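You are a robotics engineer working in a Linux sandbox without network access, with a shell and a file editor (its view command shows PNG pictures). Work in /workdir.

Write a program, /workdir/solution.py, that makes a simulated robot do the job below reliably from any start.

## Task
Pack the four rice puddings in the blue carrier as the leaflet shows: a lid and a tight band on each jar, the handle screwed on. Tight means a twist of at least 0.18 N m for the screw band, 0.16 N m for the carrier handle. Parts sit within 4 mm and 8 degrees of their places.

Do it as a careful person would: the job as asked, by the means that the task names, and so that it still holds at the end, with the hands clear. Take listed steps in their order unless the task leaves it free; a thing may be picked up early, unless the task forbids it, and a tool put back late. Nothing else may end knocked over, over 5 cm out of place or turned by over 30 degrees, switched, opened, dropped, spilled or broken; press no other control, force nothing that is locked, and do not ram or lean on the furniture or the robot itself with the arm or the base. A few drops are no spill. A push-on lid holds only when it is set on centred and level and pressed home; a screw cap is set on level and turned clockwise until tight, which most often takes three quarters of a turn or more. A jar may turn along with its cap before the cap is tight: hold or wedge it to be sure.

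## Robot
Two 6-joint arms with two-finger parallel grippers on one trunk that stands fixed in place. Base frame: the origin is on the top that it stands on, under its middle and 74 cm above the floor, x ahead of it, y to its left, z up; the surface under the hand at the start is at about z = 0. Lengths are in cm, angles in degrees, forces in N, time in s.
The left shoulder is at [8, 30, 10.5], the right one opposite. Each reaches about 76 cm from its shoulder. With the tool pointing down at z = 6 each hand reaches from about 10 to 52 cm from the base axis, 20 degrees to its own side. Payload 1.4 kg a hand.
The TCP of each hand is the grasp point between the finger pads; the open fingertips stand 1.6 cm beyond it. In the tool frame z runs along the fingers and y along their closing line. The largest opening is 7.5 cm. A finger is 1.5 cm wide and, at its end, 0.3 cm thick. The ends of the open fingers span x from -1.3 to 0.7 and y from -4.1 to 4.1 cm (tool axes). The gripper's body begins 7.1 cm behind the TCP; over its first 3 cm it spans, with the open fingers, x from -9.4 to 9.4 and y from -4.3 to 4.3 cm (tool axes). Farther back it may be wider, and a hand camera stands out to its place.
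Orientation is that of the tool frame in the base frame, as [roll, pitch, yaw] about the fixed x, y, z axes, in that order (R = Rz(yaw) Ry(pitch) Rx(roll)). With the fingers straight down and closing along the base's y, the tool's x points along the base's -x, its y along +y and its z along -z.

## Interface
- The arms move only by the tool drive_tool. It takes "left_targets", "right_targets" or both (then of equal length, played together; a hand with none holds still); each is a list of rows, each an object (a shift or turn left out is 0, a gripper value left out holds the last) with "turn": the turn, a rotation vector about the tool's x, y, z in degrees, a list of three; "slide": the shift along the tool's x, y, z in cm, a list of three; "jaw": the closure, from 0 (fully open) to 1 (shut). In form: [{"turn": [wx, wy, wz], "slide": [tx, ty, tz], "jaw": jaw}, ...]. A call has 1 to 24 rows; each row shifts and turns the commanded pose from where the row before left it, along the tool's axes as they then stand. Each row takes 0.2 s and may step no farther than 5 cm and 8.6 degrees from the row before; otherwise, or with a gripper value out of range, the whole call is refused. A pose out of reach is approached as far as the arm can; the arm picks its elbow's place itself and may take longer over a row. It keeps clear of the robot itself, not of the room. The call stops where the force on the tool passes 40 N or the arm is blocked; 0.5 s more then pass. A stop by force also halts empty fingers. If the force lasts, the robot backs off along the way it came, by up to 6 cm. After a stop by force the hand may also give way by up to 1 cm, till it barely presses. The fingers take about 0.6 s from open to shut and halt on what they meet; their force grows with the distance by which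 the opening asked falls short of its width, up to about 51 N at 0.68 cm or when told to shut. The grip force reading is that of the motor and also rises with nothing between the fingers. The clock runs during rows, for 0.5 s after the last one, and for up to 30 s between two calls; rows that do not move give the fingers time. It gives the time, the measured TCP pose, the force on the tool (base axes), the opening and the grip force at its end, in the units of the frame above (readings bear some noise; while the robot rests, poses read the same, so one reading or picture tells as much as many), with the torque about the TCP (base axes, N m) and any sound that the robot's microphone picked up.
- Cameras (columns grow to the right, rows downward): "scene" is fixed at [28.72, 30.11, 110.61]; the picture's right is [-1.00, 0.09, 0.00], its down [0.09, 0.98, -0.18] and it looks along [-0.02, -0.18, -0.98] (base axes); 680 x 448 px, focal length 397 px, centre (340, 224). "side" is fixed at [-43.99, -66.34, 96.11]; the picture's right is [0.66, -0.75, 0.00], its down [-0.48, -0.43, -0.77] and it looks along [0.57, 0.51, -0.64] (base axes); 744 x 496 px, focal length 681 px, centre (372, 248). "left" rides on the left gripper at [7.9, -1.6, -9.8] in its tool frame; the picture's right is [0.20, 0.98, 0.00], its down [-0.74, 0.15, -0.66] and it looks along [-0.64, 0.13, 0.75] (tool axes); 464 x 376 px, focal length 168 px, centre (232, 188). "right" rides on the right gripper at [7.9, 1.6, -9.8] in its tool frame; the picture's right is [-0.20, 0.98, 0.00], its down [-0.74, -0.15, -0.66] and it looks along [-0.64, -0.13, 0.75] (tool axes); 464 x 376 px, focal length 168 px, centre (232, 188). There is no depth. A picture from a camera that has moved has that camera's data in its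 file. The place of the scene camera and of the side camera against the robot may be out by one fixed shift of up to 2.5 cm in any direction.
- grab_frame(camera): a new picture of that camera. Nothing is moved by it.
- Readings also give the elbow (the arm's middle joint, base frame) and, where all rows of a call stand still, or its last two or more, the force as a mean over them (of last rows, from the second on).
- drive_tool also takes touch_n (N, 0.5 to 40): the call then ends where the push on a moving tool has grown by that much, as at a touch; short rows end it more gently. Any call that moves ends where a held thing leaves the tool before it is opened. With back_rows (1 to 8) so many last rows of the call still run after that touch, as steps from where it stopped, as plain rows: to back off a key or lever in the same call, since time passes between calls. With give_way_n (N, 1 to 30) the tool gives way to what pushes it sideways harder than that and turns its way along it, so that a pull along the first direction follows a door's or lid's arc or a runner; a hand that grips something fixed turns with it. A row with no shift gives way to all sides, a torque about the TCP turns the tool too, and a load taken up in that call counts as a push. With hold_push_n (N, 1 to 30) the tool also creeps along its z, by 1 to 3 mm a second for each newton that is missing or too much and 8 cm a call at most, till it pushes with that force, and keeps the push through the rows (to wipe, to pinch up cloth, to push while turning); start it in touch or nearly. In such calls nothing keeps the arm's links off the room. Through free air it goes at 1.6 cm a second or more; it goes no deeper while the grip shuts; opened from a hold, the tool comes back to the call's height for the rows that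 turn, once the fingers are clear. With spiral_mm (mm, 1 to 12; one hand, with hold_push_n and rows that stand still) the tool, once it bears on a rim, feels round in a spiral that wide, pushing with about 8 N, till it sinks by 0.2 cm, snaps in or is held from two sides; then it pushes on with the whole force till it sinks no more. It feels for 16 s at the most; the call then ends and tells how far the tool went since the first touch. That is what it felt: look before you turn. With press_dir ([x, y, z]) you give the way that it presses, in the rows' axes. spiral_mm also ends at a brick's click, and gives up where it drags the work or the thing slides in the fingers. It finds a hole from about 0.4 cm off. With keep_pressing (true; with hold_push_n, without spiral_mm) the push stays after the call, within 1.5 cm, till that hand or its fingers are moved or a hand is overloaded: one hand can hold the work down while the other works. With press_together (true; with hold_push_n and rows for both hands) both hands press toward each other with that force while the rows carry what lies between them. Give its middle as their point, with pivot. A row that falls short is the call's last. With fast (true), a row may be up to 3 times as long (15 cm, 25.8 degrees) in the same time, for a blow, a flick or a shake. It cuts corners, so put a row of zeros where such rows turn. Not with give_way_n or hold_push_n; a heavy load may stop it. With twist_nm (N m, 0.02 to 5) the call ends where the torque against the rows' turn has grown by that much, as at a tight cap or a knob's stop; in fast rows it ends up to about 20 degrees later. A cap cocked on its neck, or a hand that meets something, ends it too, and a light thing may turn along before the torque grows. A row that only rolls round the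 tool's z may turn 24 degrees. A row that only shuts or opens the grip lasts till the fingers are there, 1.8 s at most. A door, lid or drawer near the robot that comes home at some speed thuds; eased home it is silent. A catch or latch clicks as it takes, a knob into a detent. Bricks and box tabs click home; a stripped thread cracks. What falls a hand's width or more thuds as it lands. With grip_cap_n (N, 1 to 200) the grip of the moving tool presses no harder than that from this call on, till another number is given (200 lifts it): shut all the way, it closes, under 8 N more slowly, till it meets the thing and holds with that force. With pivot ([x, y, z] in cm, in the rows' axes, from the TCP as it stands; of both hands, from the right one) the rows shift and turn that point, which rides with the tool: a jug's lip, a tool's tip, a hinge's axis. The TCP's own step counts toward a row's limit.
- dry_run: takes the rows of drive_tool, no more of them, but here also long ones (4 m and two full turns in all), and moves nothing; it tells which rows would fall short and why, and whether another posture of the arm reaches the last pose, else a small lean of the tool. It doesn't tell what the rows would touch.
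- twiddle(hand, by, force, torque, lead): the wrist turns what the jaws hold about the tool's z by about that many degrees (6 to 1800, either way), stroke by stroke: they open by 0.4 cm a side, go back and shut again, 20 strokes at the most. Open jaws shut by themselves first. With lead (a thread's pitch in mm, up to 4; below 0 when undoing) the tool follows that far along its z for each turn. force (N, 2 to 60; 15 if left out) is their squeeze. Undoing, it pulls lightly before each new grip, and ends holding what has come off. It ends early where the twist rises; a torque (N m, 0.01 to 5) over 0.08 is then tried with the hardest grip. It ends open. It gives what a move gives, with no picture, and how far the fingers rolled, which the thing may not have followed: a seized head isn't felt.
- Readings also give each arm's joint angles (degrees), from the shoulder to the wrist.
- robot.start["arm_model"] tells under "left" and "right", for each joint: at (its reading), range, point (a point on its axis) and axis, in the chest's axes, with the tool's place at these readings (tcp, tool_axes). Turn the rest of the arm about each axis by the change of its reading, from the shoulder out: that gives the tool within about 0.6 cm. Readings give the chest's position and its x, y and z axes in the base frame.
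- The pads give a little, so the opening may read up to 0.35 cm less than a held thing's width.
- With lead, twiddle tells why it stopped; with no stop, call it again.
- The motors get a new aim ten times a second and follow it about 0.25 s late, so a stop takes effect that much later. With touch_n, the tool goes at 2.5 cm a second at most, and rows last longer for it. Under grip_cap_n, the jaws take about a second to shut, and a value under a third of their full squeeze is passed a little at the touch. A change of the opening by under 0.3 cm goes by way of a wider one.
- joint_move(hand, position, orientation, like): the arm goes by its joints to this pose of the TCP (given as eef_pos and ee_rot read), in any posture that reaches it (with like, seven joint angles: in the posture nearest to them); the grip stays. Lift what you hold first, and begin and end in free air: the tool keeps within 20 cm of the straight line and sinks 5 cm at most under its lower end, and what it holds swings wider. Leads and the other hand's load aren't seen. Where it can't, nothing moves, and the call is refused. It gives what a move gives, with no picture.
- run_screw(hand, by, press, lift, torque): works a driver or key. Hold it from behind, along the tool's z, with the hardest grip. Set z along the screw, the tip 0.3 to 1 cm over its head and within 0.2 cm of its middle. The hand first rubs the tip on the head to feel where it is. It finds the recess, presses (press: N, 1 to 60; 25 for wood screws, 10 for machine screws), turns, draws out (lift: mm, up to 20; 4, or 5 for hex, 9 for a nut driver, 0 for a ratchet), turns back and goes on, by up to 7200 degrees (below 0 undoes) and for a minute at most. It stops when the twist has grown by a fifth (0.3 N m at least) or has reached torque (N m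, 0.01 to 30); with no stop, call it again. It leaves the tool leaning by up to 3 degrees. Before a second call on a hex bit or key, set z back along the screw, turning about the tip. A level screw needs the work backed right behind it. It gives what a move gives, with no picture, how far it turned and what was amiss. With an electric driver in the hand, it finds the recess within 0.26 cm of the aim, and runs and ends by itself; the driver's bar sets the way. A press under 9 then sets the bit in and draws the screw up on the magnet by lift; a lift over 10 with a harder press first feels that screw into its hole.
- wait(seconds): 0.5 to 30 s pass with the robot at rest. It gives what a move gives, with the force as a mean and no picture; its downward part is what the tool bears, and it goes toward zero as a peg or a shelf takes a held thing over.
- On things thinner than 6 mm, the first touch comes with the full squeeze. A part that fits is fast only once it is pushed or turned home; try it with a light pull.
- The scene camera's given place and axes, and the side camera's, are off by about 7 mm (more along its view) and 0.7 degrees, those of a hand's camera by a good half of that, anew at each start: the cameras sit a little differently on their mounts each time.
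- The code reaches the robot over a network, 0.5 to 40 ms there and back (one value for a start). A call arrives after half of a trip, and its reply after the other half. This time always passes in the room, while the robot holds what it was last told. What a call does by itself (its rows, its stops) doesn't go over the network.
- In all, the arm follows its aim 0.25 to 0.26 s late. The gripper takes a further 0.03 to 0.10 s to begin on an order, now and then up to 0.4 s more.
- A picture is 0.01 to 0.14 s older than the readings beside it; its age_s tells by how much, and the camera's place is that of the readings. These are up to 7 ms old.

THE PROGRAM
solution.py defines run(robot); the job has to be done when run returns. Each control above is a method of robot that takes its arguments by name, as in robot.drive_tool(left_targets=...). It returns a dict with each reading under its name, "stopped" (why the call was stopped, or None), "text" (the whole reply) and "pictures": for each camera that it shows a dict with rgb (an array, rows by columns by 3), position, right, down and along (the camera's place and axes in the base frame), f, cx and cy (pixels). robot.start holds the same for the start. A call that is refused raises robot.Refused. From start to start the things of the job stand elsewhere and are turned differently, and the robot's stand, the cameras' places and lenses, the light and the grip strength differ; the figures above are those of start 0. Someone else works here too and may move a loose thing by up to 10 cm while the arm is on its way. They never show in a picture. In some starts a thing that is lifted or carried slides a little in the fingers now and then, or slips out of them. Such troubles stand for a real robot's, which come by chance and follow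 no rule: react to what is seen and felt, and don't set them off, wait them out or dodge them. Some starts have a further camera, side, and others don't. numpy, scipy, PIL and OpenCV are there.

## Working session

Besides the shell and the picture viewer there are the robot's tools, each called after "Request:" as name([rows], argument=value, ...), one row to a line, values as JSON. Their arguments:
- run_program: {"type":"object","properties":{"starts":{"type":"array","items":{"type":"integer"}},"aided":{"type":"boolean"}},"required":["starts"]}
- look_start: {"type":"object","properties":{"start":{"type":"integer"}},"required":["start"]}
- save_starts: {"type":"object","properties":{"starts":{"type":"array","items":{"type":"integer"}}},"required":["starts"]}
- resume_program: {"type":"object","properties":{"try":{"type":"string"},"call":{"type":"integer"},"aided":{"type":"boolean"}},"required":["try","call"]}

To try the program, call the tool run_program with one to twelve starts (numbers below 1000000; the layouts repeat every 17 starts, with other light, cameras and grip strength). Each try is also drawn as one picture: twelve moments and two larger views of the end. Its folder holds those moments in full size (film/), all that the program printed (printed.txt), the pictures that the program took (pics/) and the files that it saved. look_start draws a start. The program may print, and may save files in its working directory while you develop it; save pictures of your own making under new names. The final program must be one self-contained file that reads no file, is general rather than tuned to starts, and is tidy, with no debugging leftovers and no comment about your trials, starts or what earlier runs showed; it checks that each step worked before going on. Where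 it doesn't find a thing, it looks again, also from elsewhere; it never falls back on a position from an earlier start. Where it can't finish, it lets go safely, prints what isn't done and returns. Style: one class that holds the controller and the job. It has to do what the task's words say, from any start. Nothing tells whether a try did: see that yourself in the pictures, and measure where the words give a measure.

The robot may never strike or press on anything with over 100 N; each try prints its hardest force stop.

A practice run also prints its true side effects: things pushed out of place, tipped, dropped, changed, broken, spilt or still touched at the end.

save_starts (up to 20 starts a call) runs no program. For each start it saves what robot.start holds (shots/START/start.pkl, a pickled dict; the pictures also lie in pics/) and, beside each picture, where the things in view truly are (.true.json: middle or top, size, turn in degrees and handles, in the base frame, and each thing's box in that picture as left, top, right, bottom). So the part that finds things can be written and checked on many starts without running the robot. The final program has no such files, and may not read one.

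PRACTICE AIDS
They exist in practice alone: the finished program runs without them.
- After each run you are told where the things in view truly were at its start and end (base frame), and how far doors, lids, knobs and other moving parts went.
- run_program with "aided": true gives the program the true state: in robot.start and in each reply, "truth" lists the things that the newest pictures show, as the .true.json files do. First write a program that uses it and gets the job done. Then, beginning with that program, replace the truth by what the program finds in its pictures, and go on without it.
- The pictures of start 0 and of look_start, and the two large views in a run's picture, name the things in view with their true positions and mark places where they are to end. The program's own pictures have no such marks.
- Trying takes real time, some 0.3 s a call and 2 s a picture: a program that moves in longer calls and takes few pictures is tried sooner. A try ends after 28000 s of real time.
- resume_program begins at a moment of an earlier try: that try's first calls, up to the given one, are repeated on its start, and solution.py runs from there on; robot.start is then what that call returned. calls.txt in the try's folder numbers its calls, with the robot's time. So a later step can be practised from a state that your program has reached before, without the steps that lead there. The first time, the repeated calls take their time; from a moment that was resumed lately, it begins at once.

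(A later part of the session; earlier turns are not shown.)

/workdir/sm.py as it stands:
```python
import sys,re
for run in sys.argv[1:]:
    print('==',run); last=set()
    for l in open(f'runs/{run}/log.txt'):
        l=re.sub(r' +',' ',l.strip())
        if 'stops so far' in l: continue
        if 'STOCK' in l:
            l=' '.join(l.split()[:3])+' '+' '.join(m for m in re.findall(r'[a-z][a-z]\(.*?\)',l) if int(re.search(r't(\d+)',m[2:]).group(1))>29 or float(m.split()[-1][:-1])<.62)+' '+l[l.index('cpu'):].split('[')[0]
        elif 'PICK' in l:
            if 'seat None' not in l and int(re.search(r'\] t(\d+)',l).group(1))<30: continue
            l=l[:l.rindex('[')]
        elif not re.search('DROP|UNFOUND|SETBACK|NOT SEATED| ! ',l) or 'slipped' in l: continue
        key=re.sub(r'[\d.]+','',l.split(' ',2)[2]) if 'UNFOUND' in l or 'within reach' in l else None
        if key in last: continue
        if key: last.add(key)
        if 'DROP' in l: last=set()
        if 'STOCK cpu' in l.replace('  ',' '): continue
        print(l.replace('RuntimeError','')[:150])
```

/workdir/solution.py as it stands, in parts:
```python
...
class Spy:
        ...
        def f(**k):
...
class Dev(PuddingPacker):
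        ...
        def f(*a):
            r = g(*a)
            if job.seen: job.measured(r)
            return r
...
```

Request:
run_program(starts=[45,54,55], aided=true)

```text
start 45: the program ran to its end; ended at 891 s after 532 calls; force stops 0; side effects: none; picture: runs/020_start45/film.png
truly, at the start (base frame, cm): jar carrier middle [35.5, 3.0, 2.0], turned -90.0 degrees; pudding jar middle [20.7, 11.4, 3.3], turned -116.0 degrees; pudding jar lid middle [48.9, -13.2, 2.1], turned -19.0 degrees; pudding jar middle [29.6, 46.9, 3.9], turned 93.0 degrees; pudding jar lid middle [55.3, -24.5, 1.1], turned 129.0 degrees; pudding jar middle [18.7, 37.2, 3.8], turned 144.0 degrees; pudding jar lid middle [39.1, -13.1, 2.1], turned 66.0 degrees; pudding jar middle [30.3, 23.6, 4.3], turned 8.0 degrees; pudding jar lid middle [17.4, -9.8, 1.1], turned -64.0 degrees; screw band middle [33.2, -30.4, 1.8], turned 60.0 degrees; screw band middle [15.6, -21.8, 0.8], turned -147.0 degrees; screw band middle [30.6, -15.3, 1.8], turned 88.0 degrees; screw band middle [24.2, -36.5, 1.8], turned -53.0 degrees; carrier handle middle [41.3, -47.1, 1.7], turned 4.0 degrees; pudding board middle [35.5, 32.0, 0.5], turned -90.0 degrees; lid board middle [35.5, -26.0, 1.0], turned -90.0 degrees
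truly, at the end (base frame, cm): jar carrier middle [35.4, 2.9, 2.0], turned -90.0 degrees; pudding jar middle [30.8, 7.5, 4.3], turned -89.0 degrees; pudding jar lid middle [30.8, 7.4, 8.1], turned 19.0 degrees; pudding jar middle [40.0, 7.5, 4.3], turned 92.0 degrees; pudding jar lid middle [40.0, -1.7, 8.1], turned 158.0 degrees; pudding jar middle [30.9, -1.7, 4.3], turned 90.0 degrees; pudding jar lid middle [40.0, 7.6, 8.1], turned 50.0 degrees; pudding jar middle [40.0, -1.7, 4.3], turned 1.0 degrees; pudding jar lid middle [30.9, -1.6, 8.1], turned -76.0 degrees; screw band middle [40.0, -1.7, 7.4], turned -8.0 degrees; screw band middle [40.0, 7.5, 7.4], turned -148.0 degrees; screw band middle [30.9, -1.7, 7.4], turned 3.0 degrees; screw band middle [30.8, 7.5, 7.4], turned -111.0 degrees; carrier handle middle [35.4, 2.9, 8.9], turned -144.0 degrees; pudding board middle [35.5, 32.0, 0.5], turned -90.0 degrees; napkin middle [34.5, -58.1, 2.0], its own corners [[37.7, -48.9, 0.1], [42.2, -58.4, 0.1], [33.0, -69.1, 0.1], [26.0, -62.7, 0.1]], 27% lying open
real 845 cpu 49

start 54: the program ran to its end; ended at 864 s after 526 calls; force stops 0; side effects: none; picture: runs/020_start54/film.png
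truly, at the start (base frame, cm): jar carrier middle [36.7, 3.5, 2.0], turned -97.0 degrees; pudding jar middle [47.2, 31.4, 4.3], turned -89.0 degrees; pudding jar lid middle [39.0, -15.0, 2.1], turned -167.0 degrees; pudding jar middle [28.7, 43.8, 4.3], turned -26.0 degrees; pudding jar lid middle [33.8, -22.3, 2.1], turned 54.0 degrees; pudding jar middle [38.3, 18.7, 4.1], turned 39.0 degrees; pudding jar lid middle [34.6, -31.3, 2.1], turned 69.0 degrees; pudding jar middle [48.6, 43.1, 4.3], turned -42.0 degrees; pudding jar lid middle [21.9, -4.8, 1.1], turned -179.0 degrees; screw band middle [47.8, -27.0, 1.8], turned -171.0 degrees; screw band middle [44.5, -40.0, 1.8], turned 111.0 degrees; screw band middle [26.3, -37.1, 1.8], turned 122.0 degrees; screw band middle [24.7, -26.5, 1.8], turned 86.0 degrees; carrier handle middle [16.3, -18.6, 1.6], turned 175.0 degrees; pudding board middle [34.3, 33.3, 0.5], turned -94.0 degrees; lid board middle [35.1, -27.3, 1.0], turned -94.0 degrees
truly, at the end (base frame, cm): jar carrier middle [36.7, 3.5, 2.0], turned -97.0 degrees; pudding jar middle [40.7, -1.6, 4.3], turned -96.0 degrees; pudding jar lid middle [40.7, -1.7, 8.1], turned -149.0 degrees; pudding jar middle [31.5, -0.5, 4.3], turned -97.0 degrees; pudding jar lid middle [32.7, 8.6, 8.1], turned 90.0 degrees; pudding jar middle [32.7, 8.6, 4.3], turned 85.0 degrees; pudding jar lid middle [41.7, 7.5, 8.1], turned 121.0 degrees; pudding jar middle [41.8, 7.5, 4.3], turned -96.0 degrees; pudding jar lid middle [31.5, -0.5, 8.1], turned -158.0 degrees; screw band middle [40.7, -1.6, 7.4], turned 131.0 degrees; screw band middle [31.5, -0.5, 7.4], turned 82.0 degrees; screw band middle [32.7, 8.6, 7.4], turned 73.0 degrees; screw band middle [41.8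, 7.5, 7.4], turned -78.0 degrees; carrier handle middle [36.7, 3.5, 8.9], turned 29.0 degrees; pudding board middle [34.3, 33.3, 0.5], turned -94.0 degrees; lid board middle [35.1, -27.3, 1.0], turned -94.0 degrees
real 809 cpu 43

start 55: the program ran to its end; ended at 954 s after 592 calls; force stops 0; side effects: none; picture: runs/020_start55/film.png
truly, at the start (base frame, cm): jar carrier middle [38.8, 16.3, 2.0], turned -80.0 degrees; pudding jar middle [47.7, 35.0, 4.3], turned -110.0 degrees; pudding jar lid middle [42.1, -5.4, 2.1], turned 15.0 degrees; pudding jar middle [20.3, 18.7, 3.3], turned -177.0 degrees; pudding jar lid middle [53.2, -21.5, 1.1], turned -174.0 degrees; pudding jar middle [26.0, 34.9, 4.3], turned 93.0 degrees; pudding jar lid middle [28.8, -30.9, 1.3], turned 34.0 degrees; pudding jar middle [19.9, 26.9, 3.3], turned 30.0 degrees; pudding jar lid middle [17.5, -10.9, 1.1], turned 138.0 degrees; screw band middle [44.2, -27.3, 1.8], turned 83.0 degrees; screw band middle [32.9, -16.4, 1.8], turned -99.0 degrees; screw band middle [17.2, 9.5, 0.8], turned -38.0 degrees; screw band middle [20.7, -1.9, 1.3], turned 36.0 degrees; carrier handle middle [32.6, 1.3, 6.1], turned -140.0 degrees; pudding board middle [37.3, 42.1, 0.5], turned -91.0 degrees; lid board middle [35.5, -16.0, 1.0], turned -90.0 degrees
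truly, at the end (base frame, cm): jar carrier middle [38.8, 16.3, 2.0], turned -80.0 degrees; pudding jar middle [44.2, 12.6, 4.3], turned -80.0 degrees; pudding jar lid middle [44.2, 12.5, 8.1], turned -1.0 degrees; pudding jar middle [42.5, 21.7, 4.3], turned -80.0 degrees; pudding jar lid middle [35.1, 10.9, 8.1], turned -148.0 degrees; pudding jar middle [35.1, 11.0, 4.3], turned 9.0 degrees; pudding jar lid middle [42.5, 21.6, 8.1], turned 116.0 degrees; pudding jar middle [33.5, 20.0, 4.3], turned 101.0 degrees; pudding jar lid middle [33.4, 20.0, 8.1], turned -163.0 degrees; screw band middle [42.5, 21.7, 7.4], turned 44.0 degrees; screw band middle [44.2, 12.6, 7.4], turned -158.0 degrees; screw band middle [35.1, 11.0, 7.4], turned -109.0 degrees; screw band middle [33.5, 20.0, 7.4], turned -18.0 degrees; carrier handle middle [38.8, 16.3, 8.9], turned -111.0 degrees; napkin middle [34.5, -47.9, 2.1], its own corners [[37.2, -40.3, 0.1], [42.2, -48.4, 0.1], [32.9, -59.1, 0.1], [26.0, -52.7, 0.1]], 27% lying open; daisy pitcher middle [22.5, -59.8, 6.0], turned -90.0 degrees
Looking again: the jar is not where it was.
real 926 cpu 72
```

```bash
cd /workdir && cp final_019.py solution.py && cat > t53.py <<'E'
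import sys,os,re
for run in sys.argv[1:]:
    L=[l.split() for l in open(f'runs/{run}/calls.txt')]
    g=[(int(l[0]),float(l[1])) for l in L if l[3]=='grab_frame']
    S={n for n,_ in g}; pairs=[(n,t) for n,t in g if n+1 in S]
    tours=[];last=-99
    for n,t in pairs:
        if n-last>8: tours.append((n,t))
        last=n
    pics=sorted(f for f in os.listdir(f'runs/{run}/pics') if f.endswith('png'))
    print(run,tours,len(g),len(pics),pics[-3:])
    for n,t in tours[1:]: print('  ',n,t,[f for f in pics if n-45<int(f.split('_')[0])<n])
E
python t53.py 019_start54 019_start55 019_start45; python sm.py 020_start45 020_start54 020_start55
```

```text
019_start54 [(3, 4.7), (57, 64.8), (258, 340.8), (314, 422.5), (370, 515.8), (547, 820.5)] 202 206 ['717_left.png', '721_left.png', '774_left.png']
   57 64.8 ['014_left.png', '015_right.png', '017_left.png', '018_right.png', '021_left.png', '022_right.png', '024_left.png', '025_right.png', '027_left.png', '028_right.png', '031_left.png', '032_right.png', '034_left.png', '035_right.png', '038_left.png', '039_right.png', '040_left.png', '042_left.png', '045_left.png', '047_left.png', '049_left.png', '052_left.png', '054_left.png', '056_left.png']
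   258 340.8 ['216_right.png', '219_right.png', '224_left.png', '233_left.png', '238_left.png', '242_left.png', '247_right.png', '256_right.png']
   314 422.5 ['276_right.png', '282_right.png', '285_right.png', '291_left.png', '292_right.png', '294_left.png', '295_right.png', '297_left.png', '298_right.png', '300_left.png', '301_right.png', '303_left.png', '304_right.png', '306_left.png', '307_right.png', '310_left.png', '311_right.png', '313_left.png']
   370 515.8 ['327_left.png', '335_left.png', '345_left.png', '350_left.png', '351_right.png', '353_left.png', '354_right.png', '356_left.png', '357_right.png', '359_left.png', '360_right.png', '363_left.png', '364_right.png', '366_left.png', '367_right.png', '369_left.png']
   547 820.5 ['506_right.png', '511_right.png', '537_right.png', '540_right.png']
019_start55 [(3, 4.7), (58, 63.7), (146, 200.0), (301, 420.2)] 155 159 ['592_left.png', '596_left.png', '649_left.png']
   58 63.7 ['014_left.png', '015_right.png', '017_left.png', '018_right.png', '021_left.png', '022_right.png', '024_left.png', '025_right.png', '027_left.png', '028_right.png', '031_left.png', '032_right.png', '034_left.png', '035_right.png', '038_left.png', '039_right.png', '040_left.png', '042_left.png', '045_left.png', '047_left.png', '050_left.png', '052_left.png', '054_left.png', '057_left.png']
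   146 200.0 ['110_left.png', '121_left.png', '124_left.png', '134_left.png', '143_left.png']
   301 420.2 ['257_right.png', '261_right.png', '264_right.png', '269_left.png', '278_left.png', '284_left.png', '287_left.png', '293_right.png', '300_right.png']
019_start45 [(3, 4.8), (57, 64.3), (149, 211.3)] 134 138 ['572_right.png', '576_right.png', '635_right.png']
   57 64.3 ['014_left.png', '015_right.png', '017_left.png', '018_right.png', '021_left.png', '022_right.png', '024_left.png', '025_right.png', '027_left.png', '028_right.png', '031_left.png', '032_right.png', '034_left.png', '035_right.png', '038_left.png', '039_right.png', '040_left.png', '042_left.png', '045_left.png', '047_left.png', '049_left.png', '052_left.png', '054_left.png', '056_left.png']
   149 211.3 ['105_right.png', '115_right.png', '120_left.png', '128_left.png', '139_left.png', '142_left.png']
== 020_start45
94 #80 STOCK ha(41,-41 t87 0.65) cpu 18 
642 #417 PICK handle right lean 100 cost 13.7 [ 40.8 -40.61 1.76] t87 seat None [ 30.84 -27.6 2.59] t89 
670 #435 PICK handle right lean 48 cost 2.9 [ 30.84 -27.6 2.59] t89 seat 0 [34.69 3.31 2.7 ] t0 
== 020_start54
95 #81 STOCK ha(14,-25 t88 0.76) cpu 18 
648 #430 PICK handle left lean -65 cost 6.9 [ 14.37 -24.66 1.43] t88 seat None [16. 6. 0.] t0 
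== 020_start55
169 #126 SETBACK ('the jar is not where it was')
345 #257 PICK lid right lean 18 cost 4.3 [ 28.72 -30.74 0.44] t11 seat None [ 16. -18. 0.] t0 
659 #446 PICK band right lean 18 cost 5.3 [ 44.15 -27.26 1.01] t0 seat None [ 16. -18. 0.] t0 
```

```bash
cd /workdir && cat > t54.py <<'E'
import sys,cv2,numpy as np
run=sys.argv[1]; out=sys.argv[2]; names=sys.argv[3:]
I=[]
for n in names:
    im=cv2.imread(f'runs/{run}/pics/{n}.png'); im=cv2.rotate(im,cv2.ROTATE_180); im=np.ascontiguousarray(im[50:330,72:392]); im=cv2.resize(im,None,fx=1.5,fy=1.5)
    cv2.putText(im,n,(5,20),0,.7,(0,0,255),2); I.append(im)
while len(I)%3: I.append(0*I[0])
cv2.imwrite(out,np.vstack([np.hstack(I[i:i+3]) for i in range(0,len(I),3)]))
E
ls runs/019_start54/pics | grep png | awk -F_ '$1>240 && $1<460' | sed 's/.png//' | tr '\n' ' '; echo; ls runs/019_start55/pics | grep png | awk -F_ '$1>100 && $1<200' | sed 's/.png//' | tr '\n' ' '
```

```text
242_left 247_right 256_right 262_right 265_right 268_right 276_right 282_right 285_right 291_left 292_right 294_left 295_right 297_left 298_right 300_left 301_right 303_left 304_right 306_left 307_right 310_left 311_right 313_left 314_right 316_left 317_right 319_left 320_right 322_left 323_right 327_left 335_left 345_left 350_left 351_right 353_left 354_right 356_left 357_right 359_left 360_right 363_left 364_right 366_left 367_right 369_left 370_right 372_left 373_right 375_left 376_right 378_left 379_right 381_left 382_right 386_left 393_left 404_left 409_left 410_right 412_left 413_right 415_left 416_right 418_left 419_right 421_left 422_right 424_left 425_right 427_left 428_right 431_left 432_right 434_left 435_right 437_left 438_right 440_left 441_right 445_right 452_right 457_right 
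101_left 110_left 121_left 124_left 134_left 143_left 146_left 154_left 165_left 171_left 172_right 174_left 175_right 177_left 178_right 181_left 182_right 184_left 185_right 187_left 188_right 190_left 191_right 193_left 194_right 197_left 198_right 
```

```bash
cd /workdir && python t54.py 019_start54 v/s54a.png 268_right 276_right 282_right 285_right 327_left 335_left 345_left 386_left 393_left 404_left 445_right 452_right; python t54.py 019_start55 v/s55a.png 124_left 134_left 143_left 146_left 154_left 165_left
```

```text
(no output)
```

View /workdir/v/s54a.png

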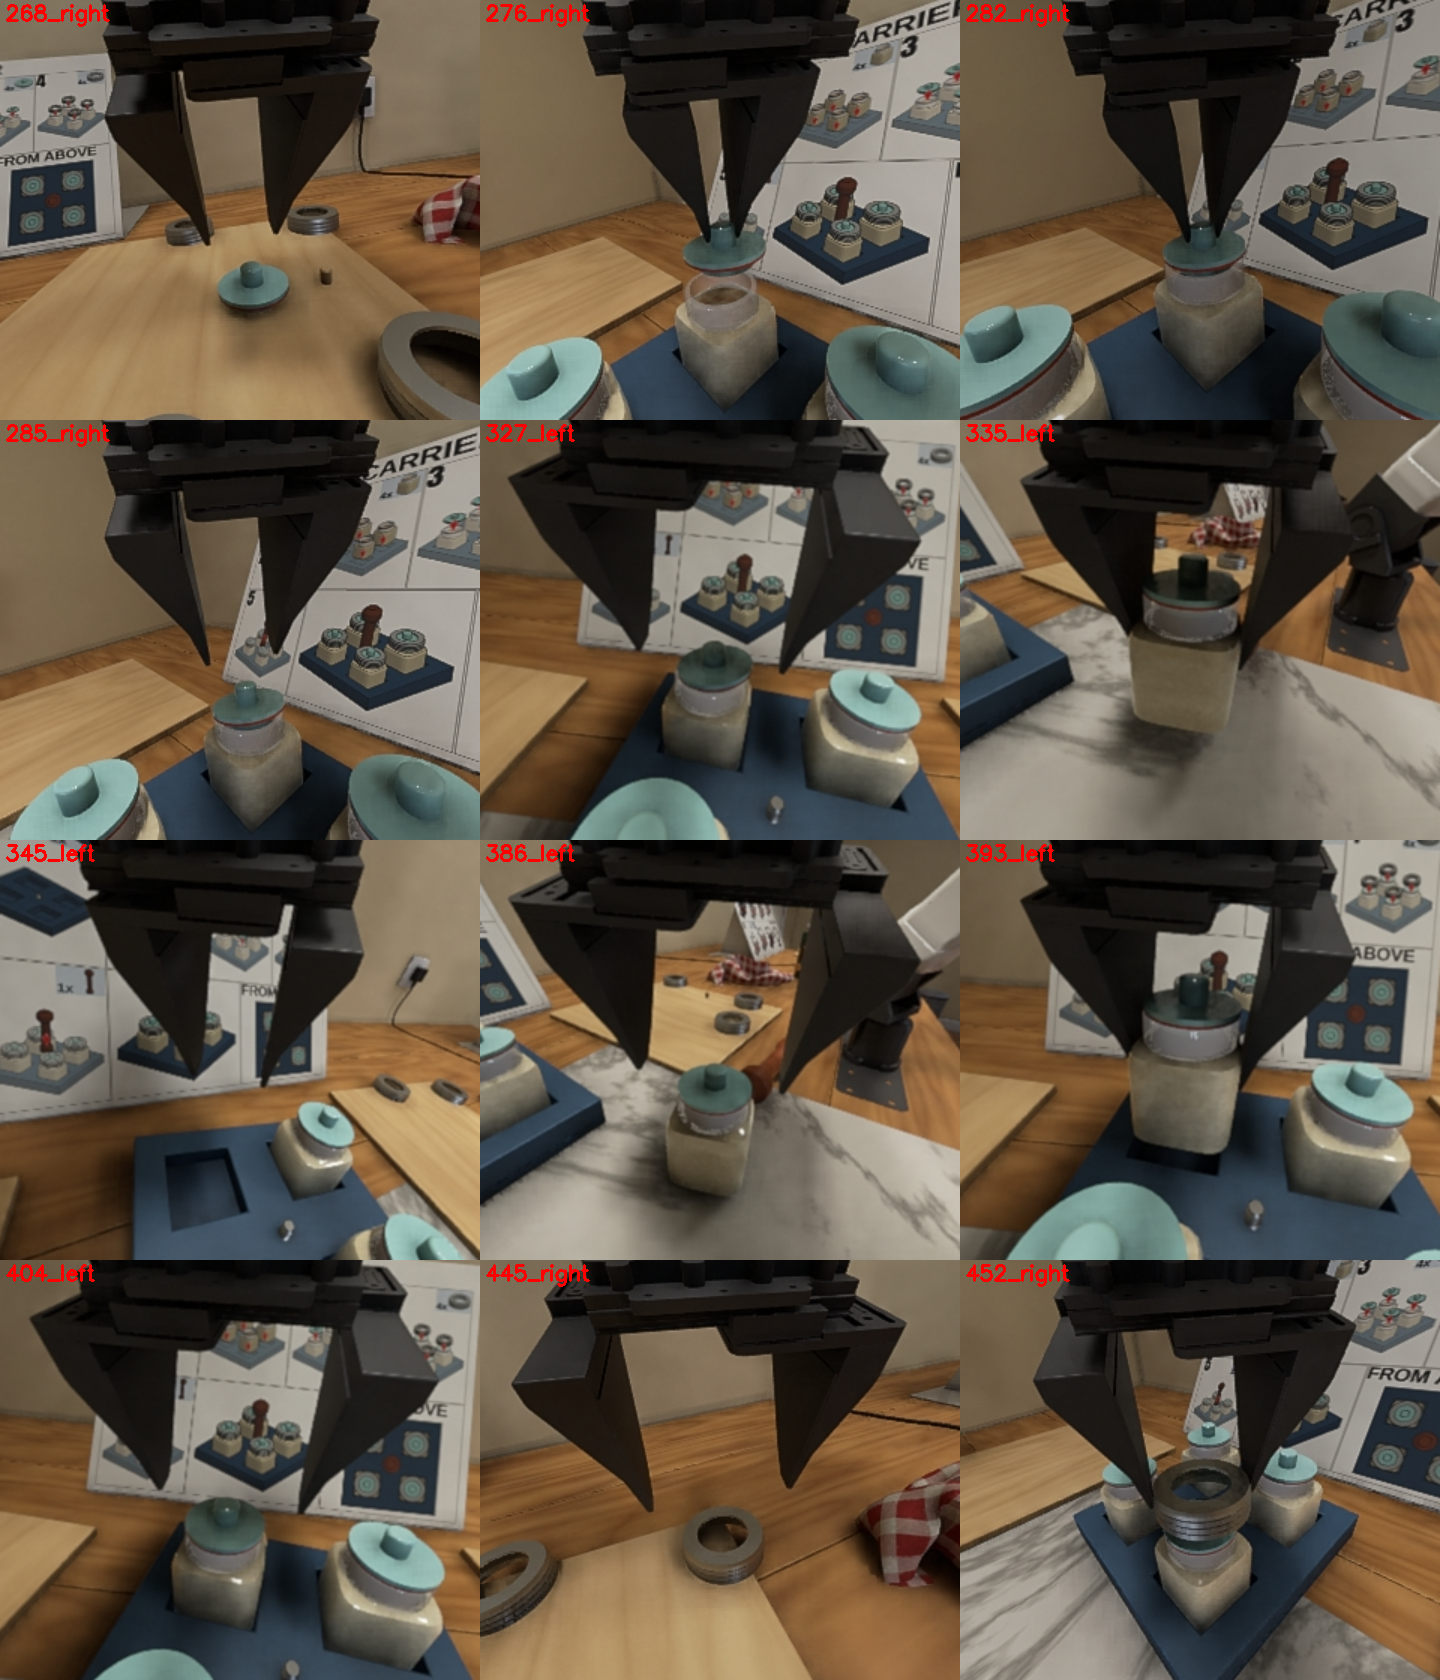

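View /workdir/v/s55a.png

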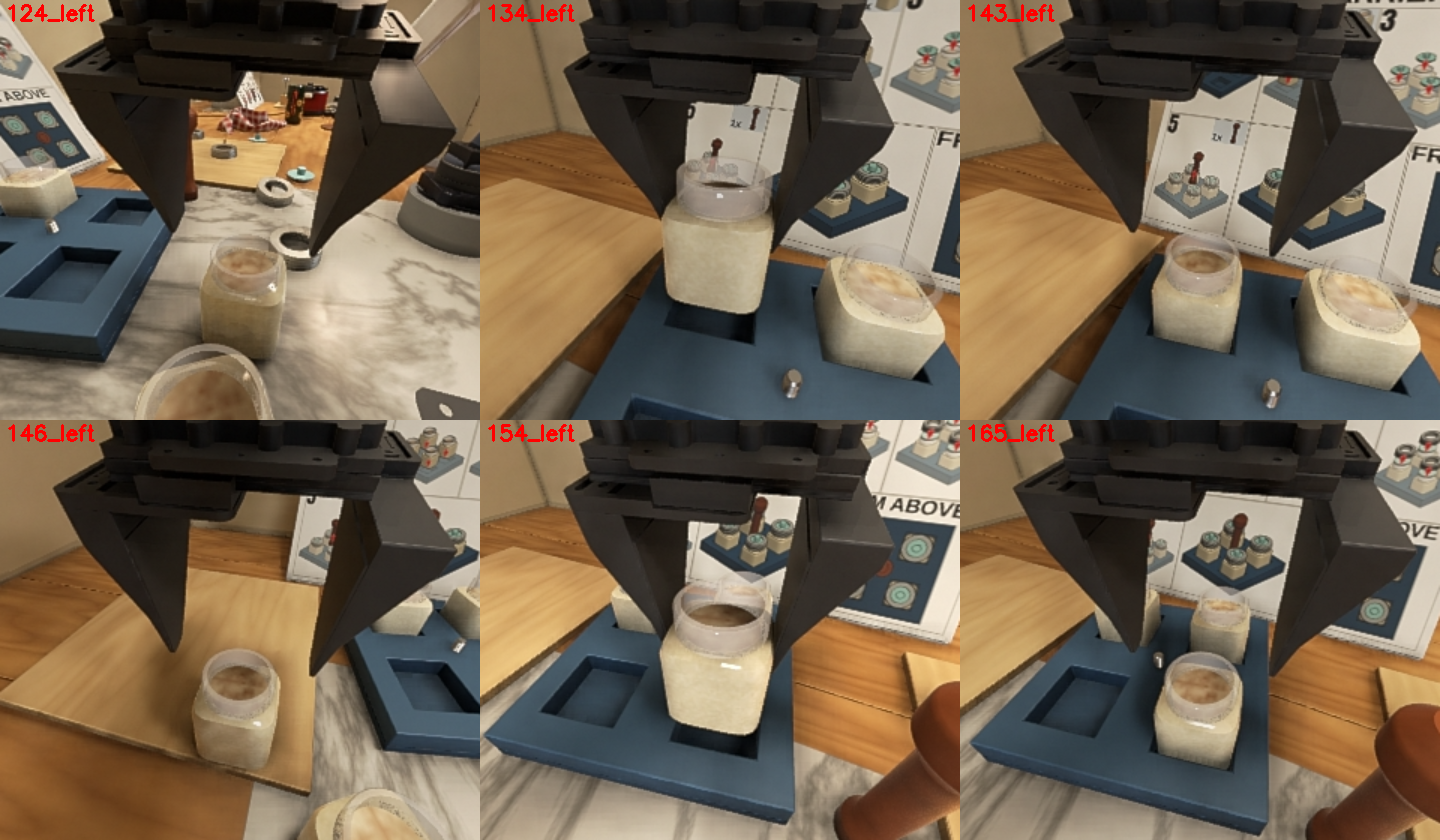

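```bash
cd /workdir && cat src/b_view.py src/c_fit.py src/d_kinds.py dev.py ed.py
```

```text
# ---------------------------------------------------------------------------------------- views

FINGER_CORNERS = np.array([(.7, 0, 1.6), (-.8, 0, 1.6), (.7, .3, 1.6), (-.8, .3, 1.6), (-9, 0, -5.2), (-9, 0, -7),
                           (.7, 0, -7), (.7, 2.7, -5), (.7, 2.7, -7)])
PALM_CORNERS = np.vstack([grid((-9, 1), (-4.4, 4.4), (-6.8, -9.5)), grid((-4.4,), (-3, 3), (-15,))])


def project(view, points):
    """The pixels of points given in the table's frame."""
    local = (points - place(view.eye)) @ view.eye[:3, :3]
    return view.focal * local[..., :2] / np.maximum(local[..., 2:], 0.2) + view.centre


def sample(image, pixels, mode=cv2.INTER_LINEAR):
    """An image's values at a two-dimensional array of pixels."""
    return cv2.remap(image, pixels.astype(np.float32), None, mode).astype(np.float32)


def fill_hull(mask, pixels, value, grow=0):
    hull = cv2.convexHull(np.clip(pixels, -3000, 3000).round().astype(np.int32))
    cv2.fillConvexPoly(mask, hull, value)
    cv2.polylines(mask, [hull], True, value, 2 * grow + 1)


def open_pixels(view):
    """A mask of what the camera's own hand doesn't hide."""
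    mask = np.zeros(view.image.shape[:2], np.uint8)
    mask[3:-3, 3:-3] = 1
    finger = FINGER_CORNERS + view.gap / 2 * Y
    for corners in (finger, finger * [1, -1, 1], PALM_CORNERS):
        fill_hull(mask, project(view, carry(view.tool, corners)), 0, grow=3)
    return mask


def sees(view, points, mask=None):
    mask = view.open if mask is None else mask
    column, row = np.moveaxis(project(view, points).round().astype(int), -1, 0)
    return mask[row.clip(0, mask.shape[0] - 1), column.clip(0, mask.shape[1] - 1)] > 0


def tint(colours, white=(0, 0)):
    """Red and blue against green, as logarithms: both are zero for white, whatever the brightness."""
    red, green, blue = np.moveaxis(np.log(colours + np.float32(6)), -1, 0)
    return red - green - white[0], blue - green - white[1]


def white_of(views):
    """A camera's colour cast. All else in the room is warmer than white, but for a few small things."""
    colours = np.vstack([view.image[view.open > 0][::20] for view in views])
    red, blue = tint(colours[(colours.min(1) > 90) & (colours.max(1) < 245)])
    coolest = np.argsort(red - blue)[len(red) // 20:len(red) // 7]
    return np.median([red[coolest], blue[coolest]], axis=1)


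def silhouette(piece, eye):
    """A piece's outline as a loop of rays from the eye, and the outward normal of each link."""
    rays = piece.corners - eye
    ahead = unit(np.clip(0, rays.min(0), rays.max(0)))
    across = unit(np.cross(ahead, [.48, .6, .64]))
    flat = rays @ np.c_[across, np.cross(ahead, across)] / np.maximum(rays @ ahead, 1e-3)[:, None]
    order = cv2.convexHull(flat.astype(np.float32), returnPoints=False).ravel()
    rays = rays[np.r_[order, order[0]]]
    return rays, unit(np.cross(rays[1:], rays[:-1]))


def contour(view, kind, pose):
    """Points on a thing's edges in its own frame, a pixel's length across each, and the piece it is of."""
    eye = place(inv(pose) @ view.eye)
    outlines = [silhouette(piece, eye) for piece in kind.pieces]
    found = []
    for index, (piece, (loop, normals)) in enumerate(zip(kind.pieces, outlines)):
        run = np.r_[0, np.cumsum(norm(np.diff(unit(loop), axis=0), axis=1))] * view.focal
        marks = np.arange(0.5, run[-1], max(2.0, run[-1] / 150))
        rays = np.stack([np.interp(marks, run, column) for column in loop.T], -1)
        across = normals[np.searchsorted(run, marks) - 1] * norm(rays, axis=1, keepdims=True) / view.focal
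        keep = np.full(len(rays), piece.above < eye[2] < piece.below)
        for other in piece.behind:
            keep &= (unit(rays) @ outlines[other][1].T).max(1) * view.focal > 0.5
        for other in piece.within:
            keep &= (unit(rays) @ outlines[other][1].T).max(1) * view.focal < -2
        found.append((rays[keep] + eye, across[keep], np.full(keep.sum(), index)))
    return [np.concatenate(column) for column in zip(*found)]


def middle_of(thing):
    return place(thing.pose @ along(Z, thing.kind.height / 2))


def sight_of(view, kind, hiders=(), offset=np.eye(4)):
    """A view of a kind of thing, with a mask of where neither the hand nor any of the hiders is."""
    mask = view.open.copy()
    for thing in hiders:
        for part in thing.kind.pieces:
            fill_hull(mask, project(view, carry(thing.pose, part.corners)), 0, grow=1)
    return Record(view=view, kind=kind, mask=mask, offset=offset)


def match_edges(sight, pose, reach):
    """For each edge point in sight: how far off the likeliest edge of the picture lies, and how good it is."""
    view, kind = sight.view, sight.kind
    points, across, owner = contour(view, kind, pose @ sight.offset)
    points, across = carry(sight.offset, points), across @ sight.offset[:3, :3].T
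    seen = sees(view, carry(pose, points), sight.mask)
    if seen.sum() < 8:
        return None
    points, across, owner = points[seen], across[seen], owner[seen]
    span = np.ceil(2 * reach) + 2.5
    offsets = np.arange(-span, span + .1, .5)
    colours = sample(view.image, project(view, carry(pose, points[:, None] + offsets[:, None] * across[:, None])),
                     cv2.INTER_CUBIC)
    slope = norm(colours[:, 6:-2] - colours[:, 2:-6], axis=2)
    before, peak, after = slope[:, :-2], slope[:, 1:-1], slope[:, 2:]
    tone = kind.tone(*tint(colours, view.arm.white))
    inside, outside = tone[:, 1:-9], tone[:, 9:-1]
    inner, outer = np.array([piece.sides for piece in kind.pieces])[owner].T[..., None]
    contrast = peak / (kind.faint * (colours[:, 5:-5].mean(2) + 40))
    quality = (((peak >= before) & (peak > after)) * contrast ** 2 / (1 + contrast ** 2)
               * (1 - abs(inner) * abs(inside - (inner > 0))) * (1 - abs(outer) * abs(outside - (outer > 0))))
    offsets = offsets[5:-5] + .25 * (before - after) / np.minimum(before - 2 * peak + after, -1e-3)
    best = np.arange(len(points)), (quality * np.exp(-.5 * (offsets / reach) ** 2)).argmax(1)
    pull = across / (across ** 2).sum(1, keepdims=True)
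    return Record(offsets=offsets[best].clip(-span, span), quality=quality[best], profile=quality, share=seen.mean(),
                  slopes=np.c_[pull, np.cross(points, pull)])


DICE = np.random.default_rng(0).normal(size=(1500, 6)) * np.linspace(0, 1, 1500)[:, None] ** .25


def likeliest_step(slopes, profile, stiffness, reach):
    """Tries many steps of a pose at once, and gives the one that puts most of its points on edges."""
    profile = cv2.blur(cv2.dilate(profile.astype(np.float32), np.ones((1, 4))), (4, 1), anchor=(1, 0))
    profile[:, [0, -1]] = profile.mean()
    steps = DICE @ np.linalg.cholesky(inv(slopes.T @ slopes / len(slopes) / (.7 * reach) ** 2 + stiffness)).T
    rows = np.arange(0, len(slopes), 1 + len(slopes) // 300)
    columns = (2 * steps @ slopes[rows].T + profile.shape[1] / 2).clip(0, profile.shape[1] - 1).astype(int)
    return steps[np.argsort(profile[rows, columns].sum(1))[-1]]


def fit_pose(sights, pose, spread, reaches, prior=None, pivot=None):
    """Moves a thing's pose till its edges lie on those in the pictures.

    The spread says how far (cm, degrees) it may lie from the prior, in the table's axes or at a
    pivot's; the reaches say how far edges are sought in each round. The score, from 0 to 1, is the
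    share of edges that were found.
    """
    prior = pose if prior is None else prior
    local = inv(shift(place(prior)) if pivot is None else pivot) @ prior
    turn = local[:3, :3]
    scaled = np.block([[turn, np.cross(place(local), turn.T).T], [0 * turn, turn]])
    scaled /= (spread * ERROR_UNITS[BASE])[:, None]
    stiffness = scaled.T @ scaled
    fit = Record(pose=pose, score=0.0, scores=np.zeros(0), count=0, share=0.0, certainty=0 * stiffness)
    for reach in reaches:
        matches = [m for m in (match_edges(sight, fit.pose, reach) for sight in sights) if m]
        if not matches:
            fit.score = 0.0
            break
        slopes, offsets, quality, profile = (np.concatenate([getattr(m, name) for m in matches])
                                             for name in ('slopes', 'offsets', 'quality', 'profile'))
        if reach > 3:
            fit.pose = fit.pose @ pose_of(likeliest_step(slopes, profile, stiffness, reach))
            continue
        away, step = step_of(inv(prior) @ fit.pose), np.zeros(6)
        for scale in (reach, .7 * reach, .5 * reach, .4 * reach):
            weights = quality / (1 + ((offsets - slopes @ step) / scale) ** 2) ** 2 / (4 * max(1.0, scale ** 2))
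            fit.certainty = slopes.T * weights @ slopes
            step = np.linalg.solve(fit.certainty + stiffness, slopes.T @ (weights * offsets) - stiffness @ away)
        fit.pose = fit.pose @ pose_of(step)
        hits = [m.quality * np.exp(-.5 * ((m.offsets - m.slopes @ step) / .8) ** 2) for m in matches]
        fit.score, fit.scores = np.concatenate(hits).mean(), np.array([hit.mean() for hit in hits])
        fit.count, fit.share = len(quality), max(m.share for m in matches)
    return fit


# --------------------------------------------------------------------------------------- things

def piece(corners, sides, behind=(), within=(), above=-np.inf, below=np.inf):
    """The hull of some corners as a piece of a thing.

    Its sides say how surely the thing's colour is (+) or isn't (-) inside and outside its outline.
    The outline counts only where it is not behind, and is within, the pieces with these numbers,
    and for an eye above and below these heights.
    """
    return Record(corners=corners, sides=sides, behind=behind, within=within, above=above, below=below)


def rings(*levels, square=0.0):
    """Corners on circles given as (height, radius), or on squares with corners of that radius."""
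    angles = (np.arange(32) + .5) * np.pi / 16
    circle = np.c_[np.cos(angles), np.sin(angles), 0 * angles]
    return np.vstack([radius * circle + square * np.sign(circle) + height * Z for height, radius in levels])


def ramp(value, low, high):
    return np.clip((value - low) / (high - low), 0, 1)


def blue_tone(red, blue):
    return ramp(blue - red, .08, .25) * ramp(blue, .02, .1)


def cream_tone(red, blue):
    return ramp(blue, -.07, -.12) * ramp(blue, -.33, -.25) * ramp(red, -.03, .02) * ramp(red, .23, .17)


def jar_tone(red, blue):
    """Cream as it looks in the shade, too."""
    return ramp(blue, -.05, -.1) * ramp(blue, -.45, -.33) * ramp(red, -.03, .02) * ramp(red, .26, .19)


def mint_tone(red, blue):
    return ramp(red, -.04, -.12) * ramp(blue, .13, .07)


def brown_tone(red, blue):
    return ramp(red + .8 * blue, 0, .1) * ramp(red, .15, .28) * ramp(red + 2.5 * blue, .05, -.15)


def grey_tone(red, blue):
    return ramp(blue, -.3, -.2) * ramp(red, -.11, -.04) * ramp(red, .23, .15)


def board_tone(red, blue):
    return ramp(red, .06, .1) * ramp(red, .29, .22) * ramp(blue, -.15, -.22)


def grip(height, lean, width, cost=0.0, pad=(.25, 0, 1.6), yaw=0, final=True):
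    """A way to hold a thing: this point of the pads lies on its axis, and the tool leans from that axis.

    A grip that isn't final serves only to move or turn the thing over, not to seat it.
    """
    return Record(pose=along(Z, height) @ about(Z, yaw * DEG) @ about(Y, (180 - lean) * DEG) @ shift(np.negative(pad)),
                  lean=lean, width=width, opening=min(width + (2.2 if height > 1 else 1.75), 7.45),
                  cost=cost + min(((lean - 20) / 20) ** 2, 2), final=final)


def tip_grips(height, width):
    """Ways to hold a flat thing with the very tips of the fingers. Those that lean far serve in awkward places."""
    return [grip(height + abs(lean) / 130, lean, width, pad=(.25 if lean >= 0 else -.35, 0, 1.6), final=0 <= lean < 40)
            for lean in (-45, -28, -15, 0, 10, 18, 26, 34, 43, 55)]


# What is known of each kind of thing:
#   tone, faint     its colour, and the contrast at which its edges begin to count
#   pieces          its shape for the eye
#   solids          its shape for the hand: half length, half width, corner radius, bottom, top
#   grips, yaws     how it can be held
#   squeeze, rise   the jaws' force on it, and the length of the fingers' way out
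#   tumbles, rolls  the tilts and turns at which it may lie after a fall; it can be laid down at the first tilt
#   footing         the edge on which it rocks, and the tilt from which it surely rights itself
#   base, seats     what it goes on, and where in the carrier
#   entry           the height at which it meets a seat
#   pitch, travel   of its thread
DECK = 2.7
POCKETS = grid((-4.6, 4.6), (-4.6, 4.6), (1,))
ANY_YAW, QUARTERS = np.arange(0, 360, 15) * DEG, np.arange(0, 360, 90) * DEG
CARRIER = Record(
    name='carrier', tone=blue_tone, faint=.06, height=DECK,
    pieces=[piece(grid((-9.46, 9.46), (-9.46, 9.46), (0, DECK)), (1, -1)),
            piece(grid((-9.46, 9.46), (-9.46, 9.46), (DECK,)), (1, 1), within=[0]),
            *[piece(pocket + grid((-2.7, 2.7), (-2.7, 2.7), (DECK - 1,)), (1, 1)) for pocket in POCKETS]],
    solids=[(9.5, 9.5, 0, 0, DECK), (0, 0, .5, 0, 4)])
BOARD = Record(
    name='board', tone=board_tone, faint=.04, height=1.0, count=2,
    pieces=[piece(grid((-14, 14), (-13, 13), (1,)), (.7, -.3))],
    solids=[(14, 13, 0, -1, .8)])
JAR = Record(
    name='jar', tone=jar_tone, faint=.04, height=6.6, count=4, base=CARRIER,
    pieces=[piece(np.vstack([rings((0, .9), (.3, 1.2), (5.1, 1.2), square=1.4), rings((5.15, 2.2))]), (.7, -.3)),
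            piece(rings((5.15, 2.2), (6.6, 2.2)), (0, 0), behind=[0]),
            piece(rings((5.15, 2.2), (6.6, 2.2)), (0, 0), within=[0], above=5.3),
            piece(rings((6.6, 1.9)), (0, 0), above=6.6),
            piece(rings((5.3, 1.78)), (0, 0), within=[3], above=6.6),
            piece(rings((5.1, 1.2), square=1.4), (0, 0), behind=[1], within=[0], above=5.1)],
    solids=[(1.4, 1.4, 1.2, 0, 5.1), (0, 0, 2.2, 4, 6.6)],
    grips=[grip(2.3 + abs(lean) / 100, lean, 5.2) for lean in (-50, -45, -40, -30, -20, -10, 0, 10, 20, 28, 36, 45, 55)]
    + [grip(3.4, lean, 5.2, 1, (-.1, 0, .8)) for lean in (-105, -90, -75, -65, -55, 55, 65, 75, 90, 105)]
    + [grip(3.2, lean, 6.3, 3, (-.1, 0, .8), yaw=45) for lean in (-105, -90, -75, -65, -55, 45, 55, 65, 75, 90, 105)],
    yaws=QUARTERS, rolls=(0, 45), squeeze=45, rise=5.5, tumbles=(90, 55, 25), footing=(2.3, 26),
    seats=POCKETS, entry=1.7, pitch=0, travel=0)
LID = Record(
    name='lid', tone=mint_tone, faint=.05, height=2.2, count=4, base=JAR,
    pieces=[piece(rings((.75, 2.25), (.92, 2.25), (1, 2.15)), (.8, -.8), behind=[1], above=.8),
            piece(rings((1, .69), (2.1, .64), (2.2, .52)), (.8, 0), above=.8),
            piece(rings((0, 1.5), (.25, 1.75), (.6, 1.8)), (.8, -.7), below=.8),
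            piece(rings((.6, 2.2), (.92, 2.25)), (0, -.8), behind=[2], below=.8)],
    solids=[(0, 0, 2.25, 0, 1), (0, 0, .65, 0, 2.2)],
    grips=tip_grips(1.25, 1.3)
    + [grip(.78, lean, 4.5, 2, (0, 0, 1.1), final=False) for lean in (-140, -112, -97, 97, 120, 145, 170)],
    yaws=ANY_YAW, rolls=(0,), squeeze=20, rise=3.5, tumbles=(143, 110, 65, 30, 0), footing=(1.5, 75),
    seats=POCKETS + 6 * Z, entry=.6, pitch=0, travel=0)
BAND = Record(
    name='band', tone=grey_tone, faint=.08, height=1.6, count=4, base=LID,
    pieces=[piece(rings((0, 2.69), (1.45, 2.62), (1.6, 2.55)), (.3, -.2)),
            piece(rings((1.6, 2.55)), (.7, 0), within=[0], above=1.6),
            piece(rings((1.6, 1.62)), (0, .7), above=1.6),
            piece(rings((0, 2.3)), (0, .5), below=0),
            piece(rings((1.45, 1.62)), (0, .5), within=[3], below=0)],
    solids=[(0, 0, 2.65, 0, 1.6)],
    grips=tip_grips(.35, 5.25)
    + [grip(.8, lean, 5.25, 2, (pad, 0, 1.35), final=False)
       for lean, pad in ((-136, .25), (-90, 0), (90, 0), (148.5, -.25))],
    yaws=ANY_YAW, rolls=(0,), squeeze=30, rise=4.0, tumbles=(90, 180, 140, 35, 0), footing=(2.65, 55),
    seats=POCKETS + 5.7 * Z, entry=.9, pitch=.33, travel=.42)
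HANDLE = Record(
    name='handle', tone=brown_tone, faint=.08, height=12.2, count=1, base=CARRIER,
    pieces=[piece(rings((0, 1.38), (1.6, 1.38), (2.05, .95)), (.7, -.4), behind=[1, 2]),
            piece(rings((2.05, .95), (8.9, .95)), (.7, -.4), behind=[0, 2]),
            piece(rings((8.9, .95), (10.1, 1.78), (11.45, 1.78), (12.2, 1.05)), (.7, -.4), behind=[1]),
            piece(rings((1.6, 1.38)), (.5, .5), behind=[1, 2], within=[0], above=1.6)],
    solids=[(0, 0, 1.4, 0, 2), (0, 0, 1, 0, 10), (0, 0, 1.8, 9.4, 12.2)],
    grips=[grip(10.85, lean, 3.6, pad=(-.4, 0, .2)) for lean in (5, 15, 24, 32, 40)]
    + [grip(10.85, lean, 3.6, pad=(-.3, 0, .6), final=lean < 50) for lean in (48, 56, 64, 72, 80, 90)]
    + [grip(height, lean, 2.0, pad=(-.1, 0, .85), final=False)
       for height, lean in ((7.3, -105), (7.3, -90), (7.3, -75), (7.3, -65), (6.5, 73),
                            (4.4, 73), (4.4, 85), (4.4, 100), (6.5, 110), (6.5, 130))],
    yaws=ANY_YAW, rolls=(0,), squeeze=40, rise=4.0, tumbles=(89, 115, 70, 45, 20), footing=(1.35, 4),
    seats=DECK * Z[None], entry=.8, pitch=.15, travel=.5)
PARTS = JAR, LID, BAND, HANDLE


def is_part(thing):
    return any(thing.kind is kind for kind in PARTS)


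def corners_of(kind):
    return np.vstack([each.corners for each in kind.pieces])


def shown_kind(thing):
    """A thing's kind, less what a pocket hides of it."""
    if thing.seat is None:
        return thing.kind
    floor = [-np.inf, -np.inf, DECK - thing.kind.seats[0, 2]]
    pieces = [Record(**{**vars(each), 'corners': np.maximum(each.corners, floor)}) for each in thing.kind.pieces]
    return Record(**{**vars(thing.kind), 'pieces': pieces})
import glob,pickle,sys,time,os
os.environ['OMP_NUM_THREADS']='1'; os.environ['OPENBLAS_NUM_THREADS']='1'
for f in sorted(glob.glob('/workdir/src/*.py')): exec(compile(open(f).read(),f,'exec'))
np.set_printoptions(precision=2,suppress=True,linewidth=220)
def load(run):
    V=[Record(**v) for v in pickle.load(open(f'runs/{run}/views.pkl','rb'))]
    A={h:Record(name=h,base=shift([6,30*s,10.5]),errors=USUAL_ERRORS.copy()) for h,s in(('left',1),('right',-1))}
    seen={}
    for v in V:
        v.arm=A[v.arm]; v.m=v.arm.mount=inv(v.tool)@v.eye; aim_view(v); v.open=open_pixels(v)
        for t in v.truth or []: seen[(t['name'],tuple(np.round(t['centre'])))]=t
    for a in A.values():
        a.white=white_of([v for v in V if v.arm is a]); a.mount=pose_of(np.mean([step_of(v.m) for v in V if v.arm is a],0))
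    return list(A.values()),V,[seen[k] for k in sorted(seen)]
def draw(view,kind,pose,im,k=1,col=(0,255,0),o=(0,0)):
    p=carry(pose,contour(view,kind,pose)[0]); p=p[sees(view,p)]
    for u in project(view,p): cv2.circle(im,tuple(((u-o+.5)*k-.5).round().astype(int).tolist()),0,col,-1)
def tile(I,n,name='v/a.png'):
    I=list(I)
    while len(I)%n: I.append(I[0]*0)
    cv2.imwrite(name,np.vstack([np.hstack(I[i:i+n]) for i in range(0,len(I),n)])[...,::-1])
def loadcal(run):
    A,V,T=load(run); E,C=pickle.load(open(f'runs/{run}/cal.pkl','rb'))
    for a,e in zip(A,E): a.errors=e
    for v in V: aim_view(v)
    tc=[t for t in T if t['name']=='jar carrier'][0]; dy=((yaw_of(C)/DEG-tc['yaw']+45)%90-45)*DEG
    G=shift(place(C))@about(Z,dy)@shift([-tc['centre'][0],-tc['centre'][1],0])
    for t in T: t['c']=carry(G,np.array([t['centre']]))[0]; t['k']=t['name'].split()[-1]; t['y']=t.get('yaw',0)*DEG+dy
    return A,V,T,C
KIND={'jar':JAR,'lid':LID,'band':BAND,'handle':HANDLE}
def crop(v,kind,P,n=150,w=None,over=True):
    c=carry(P,np.array([[0,0,kind.height/2]])); u=project(v,c)[0]; w=w or int(np.abs(project(v,carry(P,np.vstack([p.corners for p in kind.pieces])))-u).max()*2.5)
    o=u-(w-1)/2; im=cv2.resize(cv2.getRectSubPix(v.image,(w,w),tuple(u)),(n,n),interpolation=cv2.INTER_CUBIC)
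    if over: draw(v,kind,P,im,n/w,(0,0,255),o)
    return im
def truthfit(V,t,n=8):
    kind=KIND[t['k']]; W=sorted([v for v in V if sees(v,t['c']+grid((-2,2),(-2,2),(0,))).all()],key=lambda v:norm(place(v.eye)-t['c']))[:n]; S=[sight_of(v,kind) for v in W]
    G=[shift(t['c'])@spin(t['tilt']*DEG*np.array([np.cos(a),np.sin(a),0]))@about(Z,t['y'])@along(Z,-kind.height/2) for a in (t['y']+np.arange(6)*np.pi/3 if 3<t['tilt']<60 else [t['y']])]
    return max([fit_pose(S,g,(1,1,1,10,10,10),(3,2,1.2,1,1)) for g in G],key=lambda f:f.score),W
KIND['board']=BOARD
def loadthings(run,C): return [Record(kind=KIND[k],pose=p) for k,p in pickle.load(open(f'runs/{run}/things.pkl','rb'))]+[Record(kind=CARRIER,pose=C)]
KIND['carrier']=CARRIER
def loadrun(run):
    A={h:Record(name=h,base=shift([6,30*s,10.5]),mirror=np.array([s,1,1,1,s,s]),failures=[],**c) for (h,s),c in zip((('left',1),('right',-1)),pickle.load(open(f'runs/{run}/cal.pkl','rb')))}
    for a,b in((A['left'],A['right']),(A['right'],A['left'])): a.other=b; a.joints=a.parked=PARKED*a.mirror
    V=[]; f=open(f'runs/{run}/views.pkl','rb')
    while True:
        try: v=Record(**pickle.load(f))
        except EOFError: break
        v.arm=A[v.arm]; aim_view(v); v.open=open_pixels(v); v.things=[Record(kind=KIND[k],pose=p,seat=s) for k,p,s in v.things]; V.append(v)
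    return list(A.values()),V
def byn(V,n): return [v for v in V if v.n==n][0]
def big(v,k,P,w=80,n=400,over=True,norm_=97):
    c=carry(P,np.array([[0,0,k.height/2]])); u=project(v,c)[0].round()
    im=cv2.getRectSubPix(v.image,(w,w),tuple(u-.5)).astype(float); im=(255*np.clip(im/np.percentile(im,norm_),0,1)**.8).astype(np.uint8)
    im=cv2.resize(im,(n,n),interpolation=cv2.INTER_CUBIC); p=carry(P,contour(v,k,P)[0]); p=p[sees(v,p)]
    for x in project(v,p) if over else (): cv2.circle(im,tuple(((x-u+w/2+.5)*n/w-.5).round().astype(int).tolist()),1,(255,0,0),-1)
    return im[::-1,::-1]
NAMES = {'jar': 'pudding jar', 'lid': 'pudding jar lid', 'band': 'screw band', 'handle': 'carrier handle', 'carrier': 'jar carrier'}
def tframe(V):
    v=[v for v in V if v.by=='pick'][0]; C=v.things[0].pose; tc=[t for w in V for t in w.truth if t['name']=='jar carrier'][0]
    return C,shift(place(C))@about(Z,((yaw_of(C)/DEG-tc['yaw']+45)%90-45)*DEG)@shift([-tc['centre'][0],-tc['centre'][1],0])
def tnear(v,G,name,p):
    L=[t for t in v.truth if t['name']==NAMES[name]]
    if not L: return np.full(3,np.nan),None
    t=min(L,key=lambda t:norm(carry(G,np.array([t['centre']]))[0]-p)); return carry(G,np.array([t['centre']]))[0],t
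def loadfall(name):
    d=pickle.load(open(f'/workdir/fall/{name}.pkl','rb'))
    A={c['name']:Record(base=shift([6,30*s,10.5]),mirror=np.array([s,1,1,1,s,s]),failures=[],hold=None,**c) for s,c in zip((1,-1),d['arms'])}
    for a,b in((A['left'],A['right']),(A['right'],A['left'])): a.other=b; a.joints=a.parked=PARKED*a.mirror
    V=[Record(**dict(v,arm=A[v['arm']])) for v in d['views']]
    for v in V: aim_view(v); v.open=open_pixels(v)
    job=PuddingPacker.__new__(PuddingPacker); job.arms=list(A.values()); job.things=[Record(kind=KIND[k],pose=p,seat=s,done=True,score=1,stray=False,riders=[]) for k,p,s in d['things']]; job.carrier=job.things[0]; job.dice=np.random.default_rng(0)
    order=['jar','lid','band','handle']; job.handled=set(order[:order.index(d['kind'])+1])
    return job,V,d['truth'],KIND[d['kind']]
FALLS=sorted(os.path.basename(f)[:-4] for f in glob.glob('/workdir/fall/*.pkl'))
def sub(f,a,b):
    import glob
    f=glob.glob('/workdir/src/'+f+'*.py')[0] if '.' not in f else f
    s=open(f).read(); assert s.count(a)==1,(f,a[:60],s.count(a)); open(f,'w').write(s.replace(a,b))
def fun(f,name,text):
    "replace a whole def (module level or method)"
    import glob,re
    f=glob.glob('/workdir/src/'+f+'*.py')[0]; s=open(f).read()
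    m=re.search(r'^( *)def '+name+r'\(.*\n(?:\1 +.*\n|\n(?=\n*\1 +\S))*',s,re.M); assert m,name
    open(f,'w').write(s[:m.start()]+text.strip('\n')+'\n'*bool(text)+s[m.end():])
```

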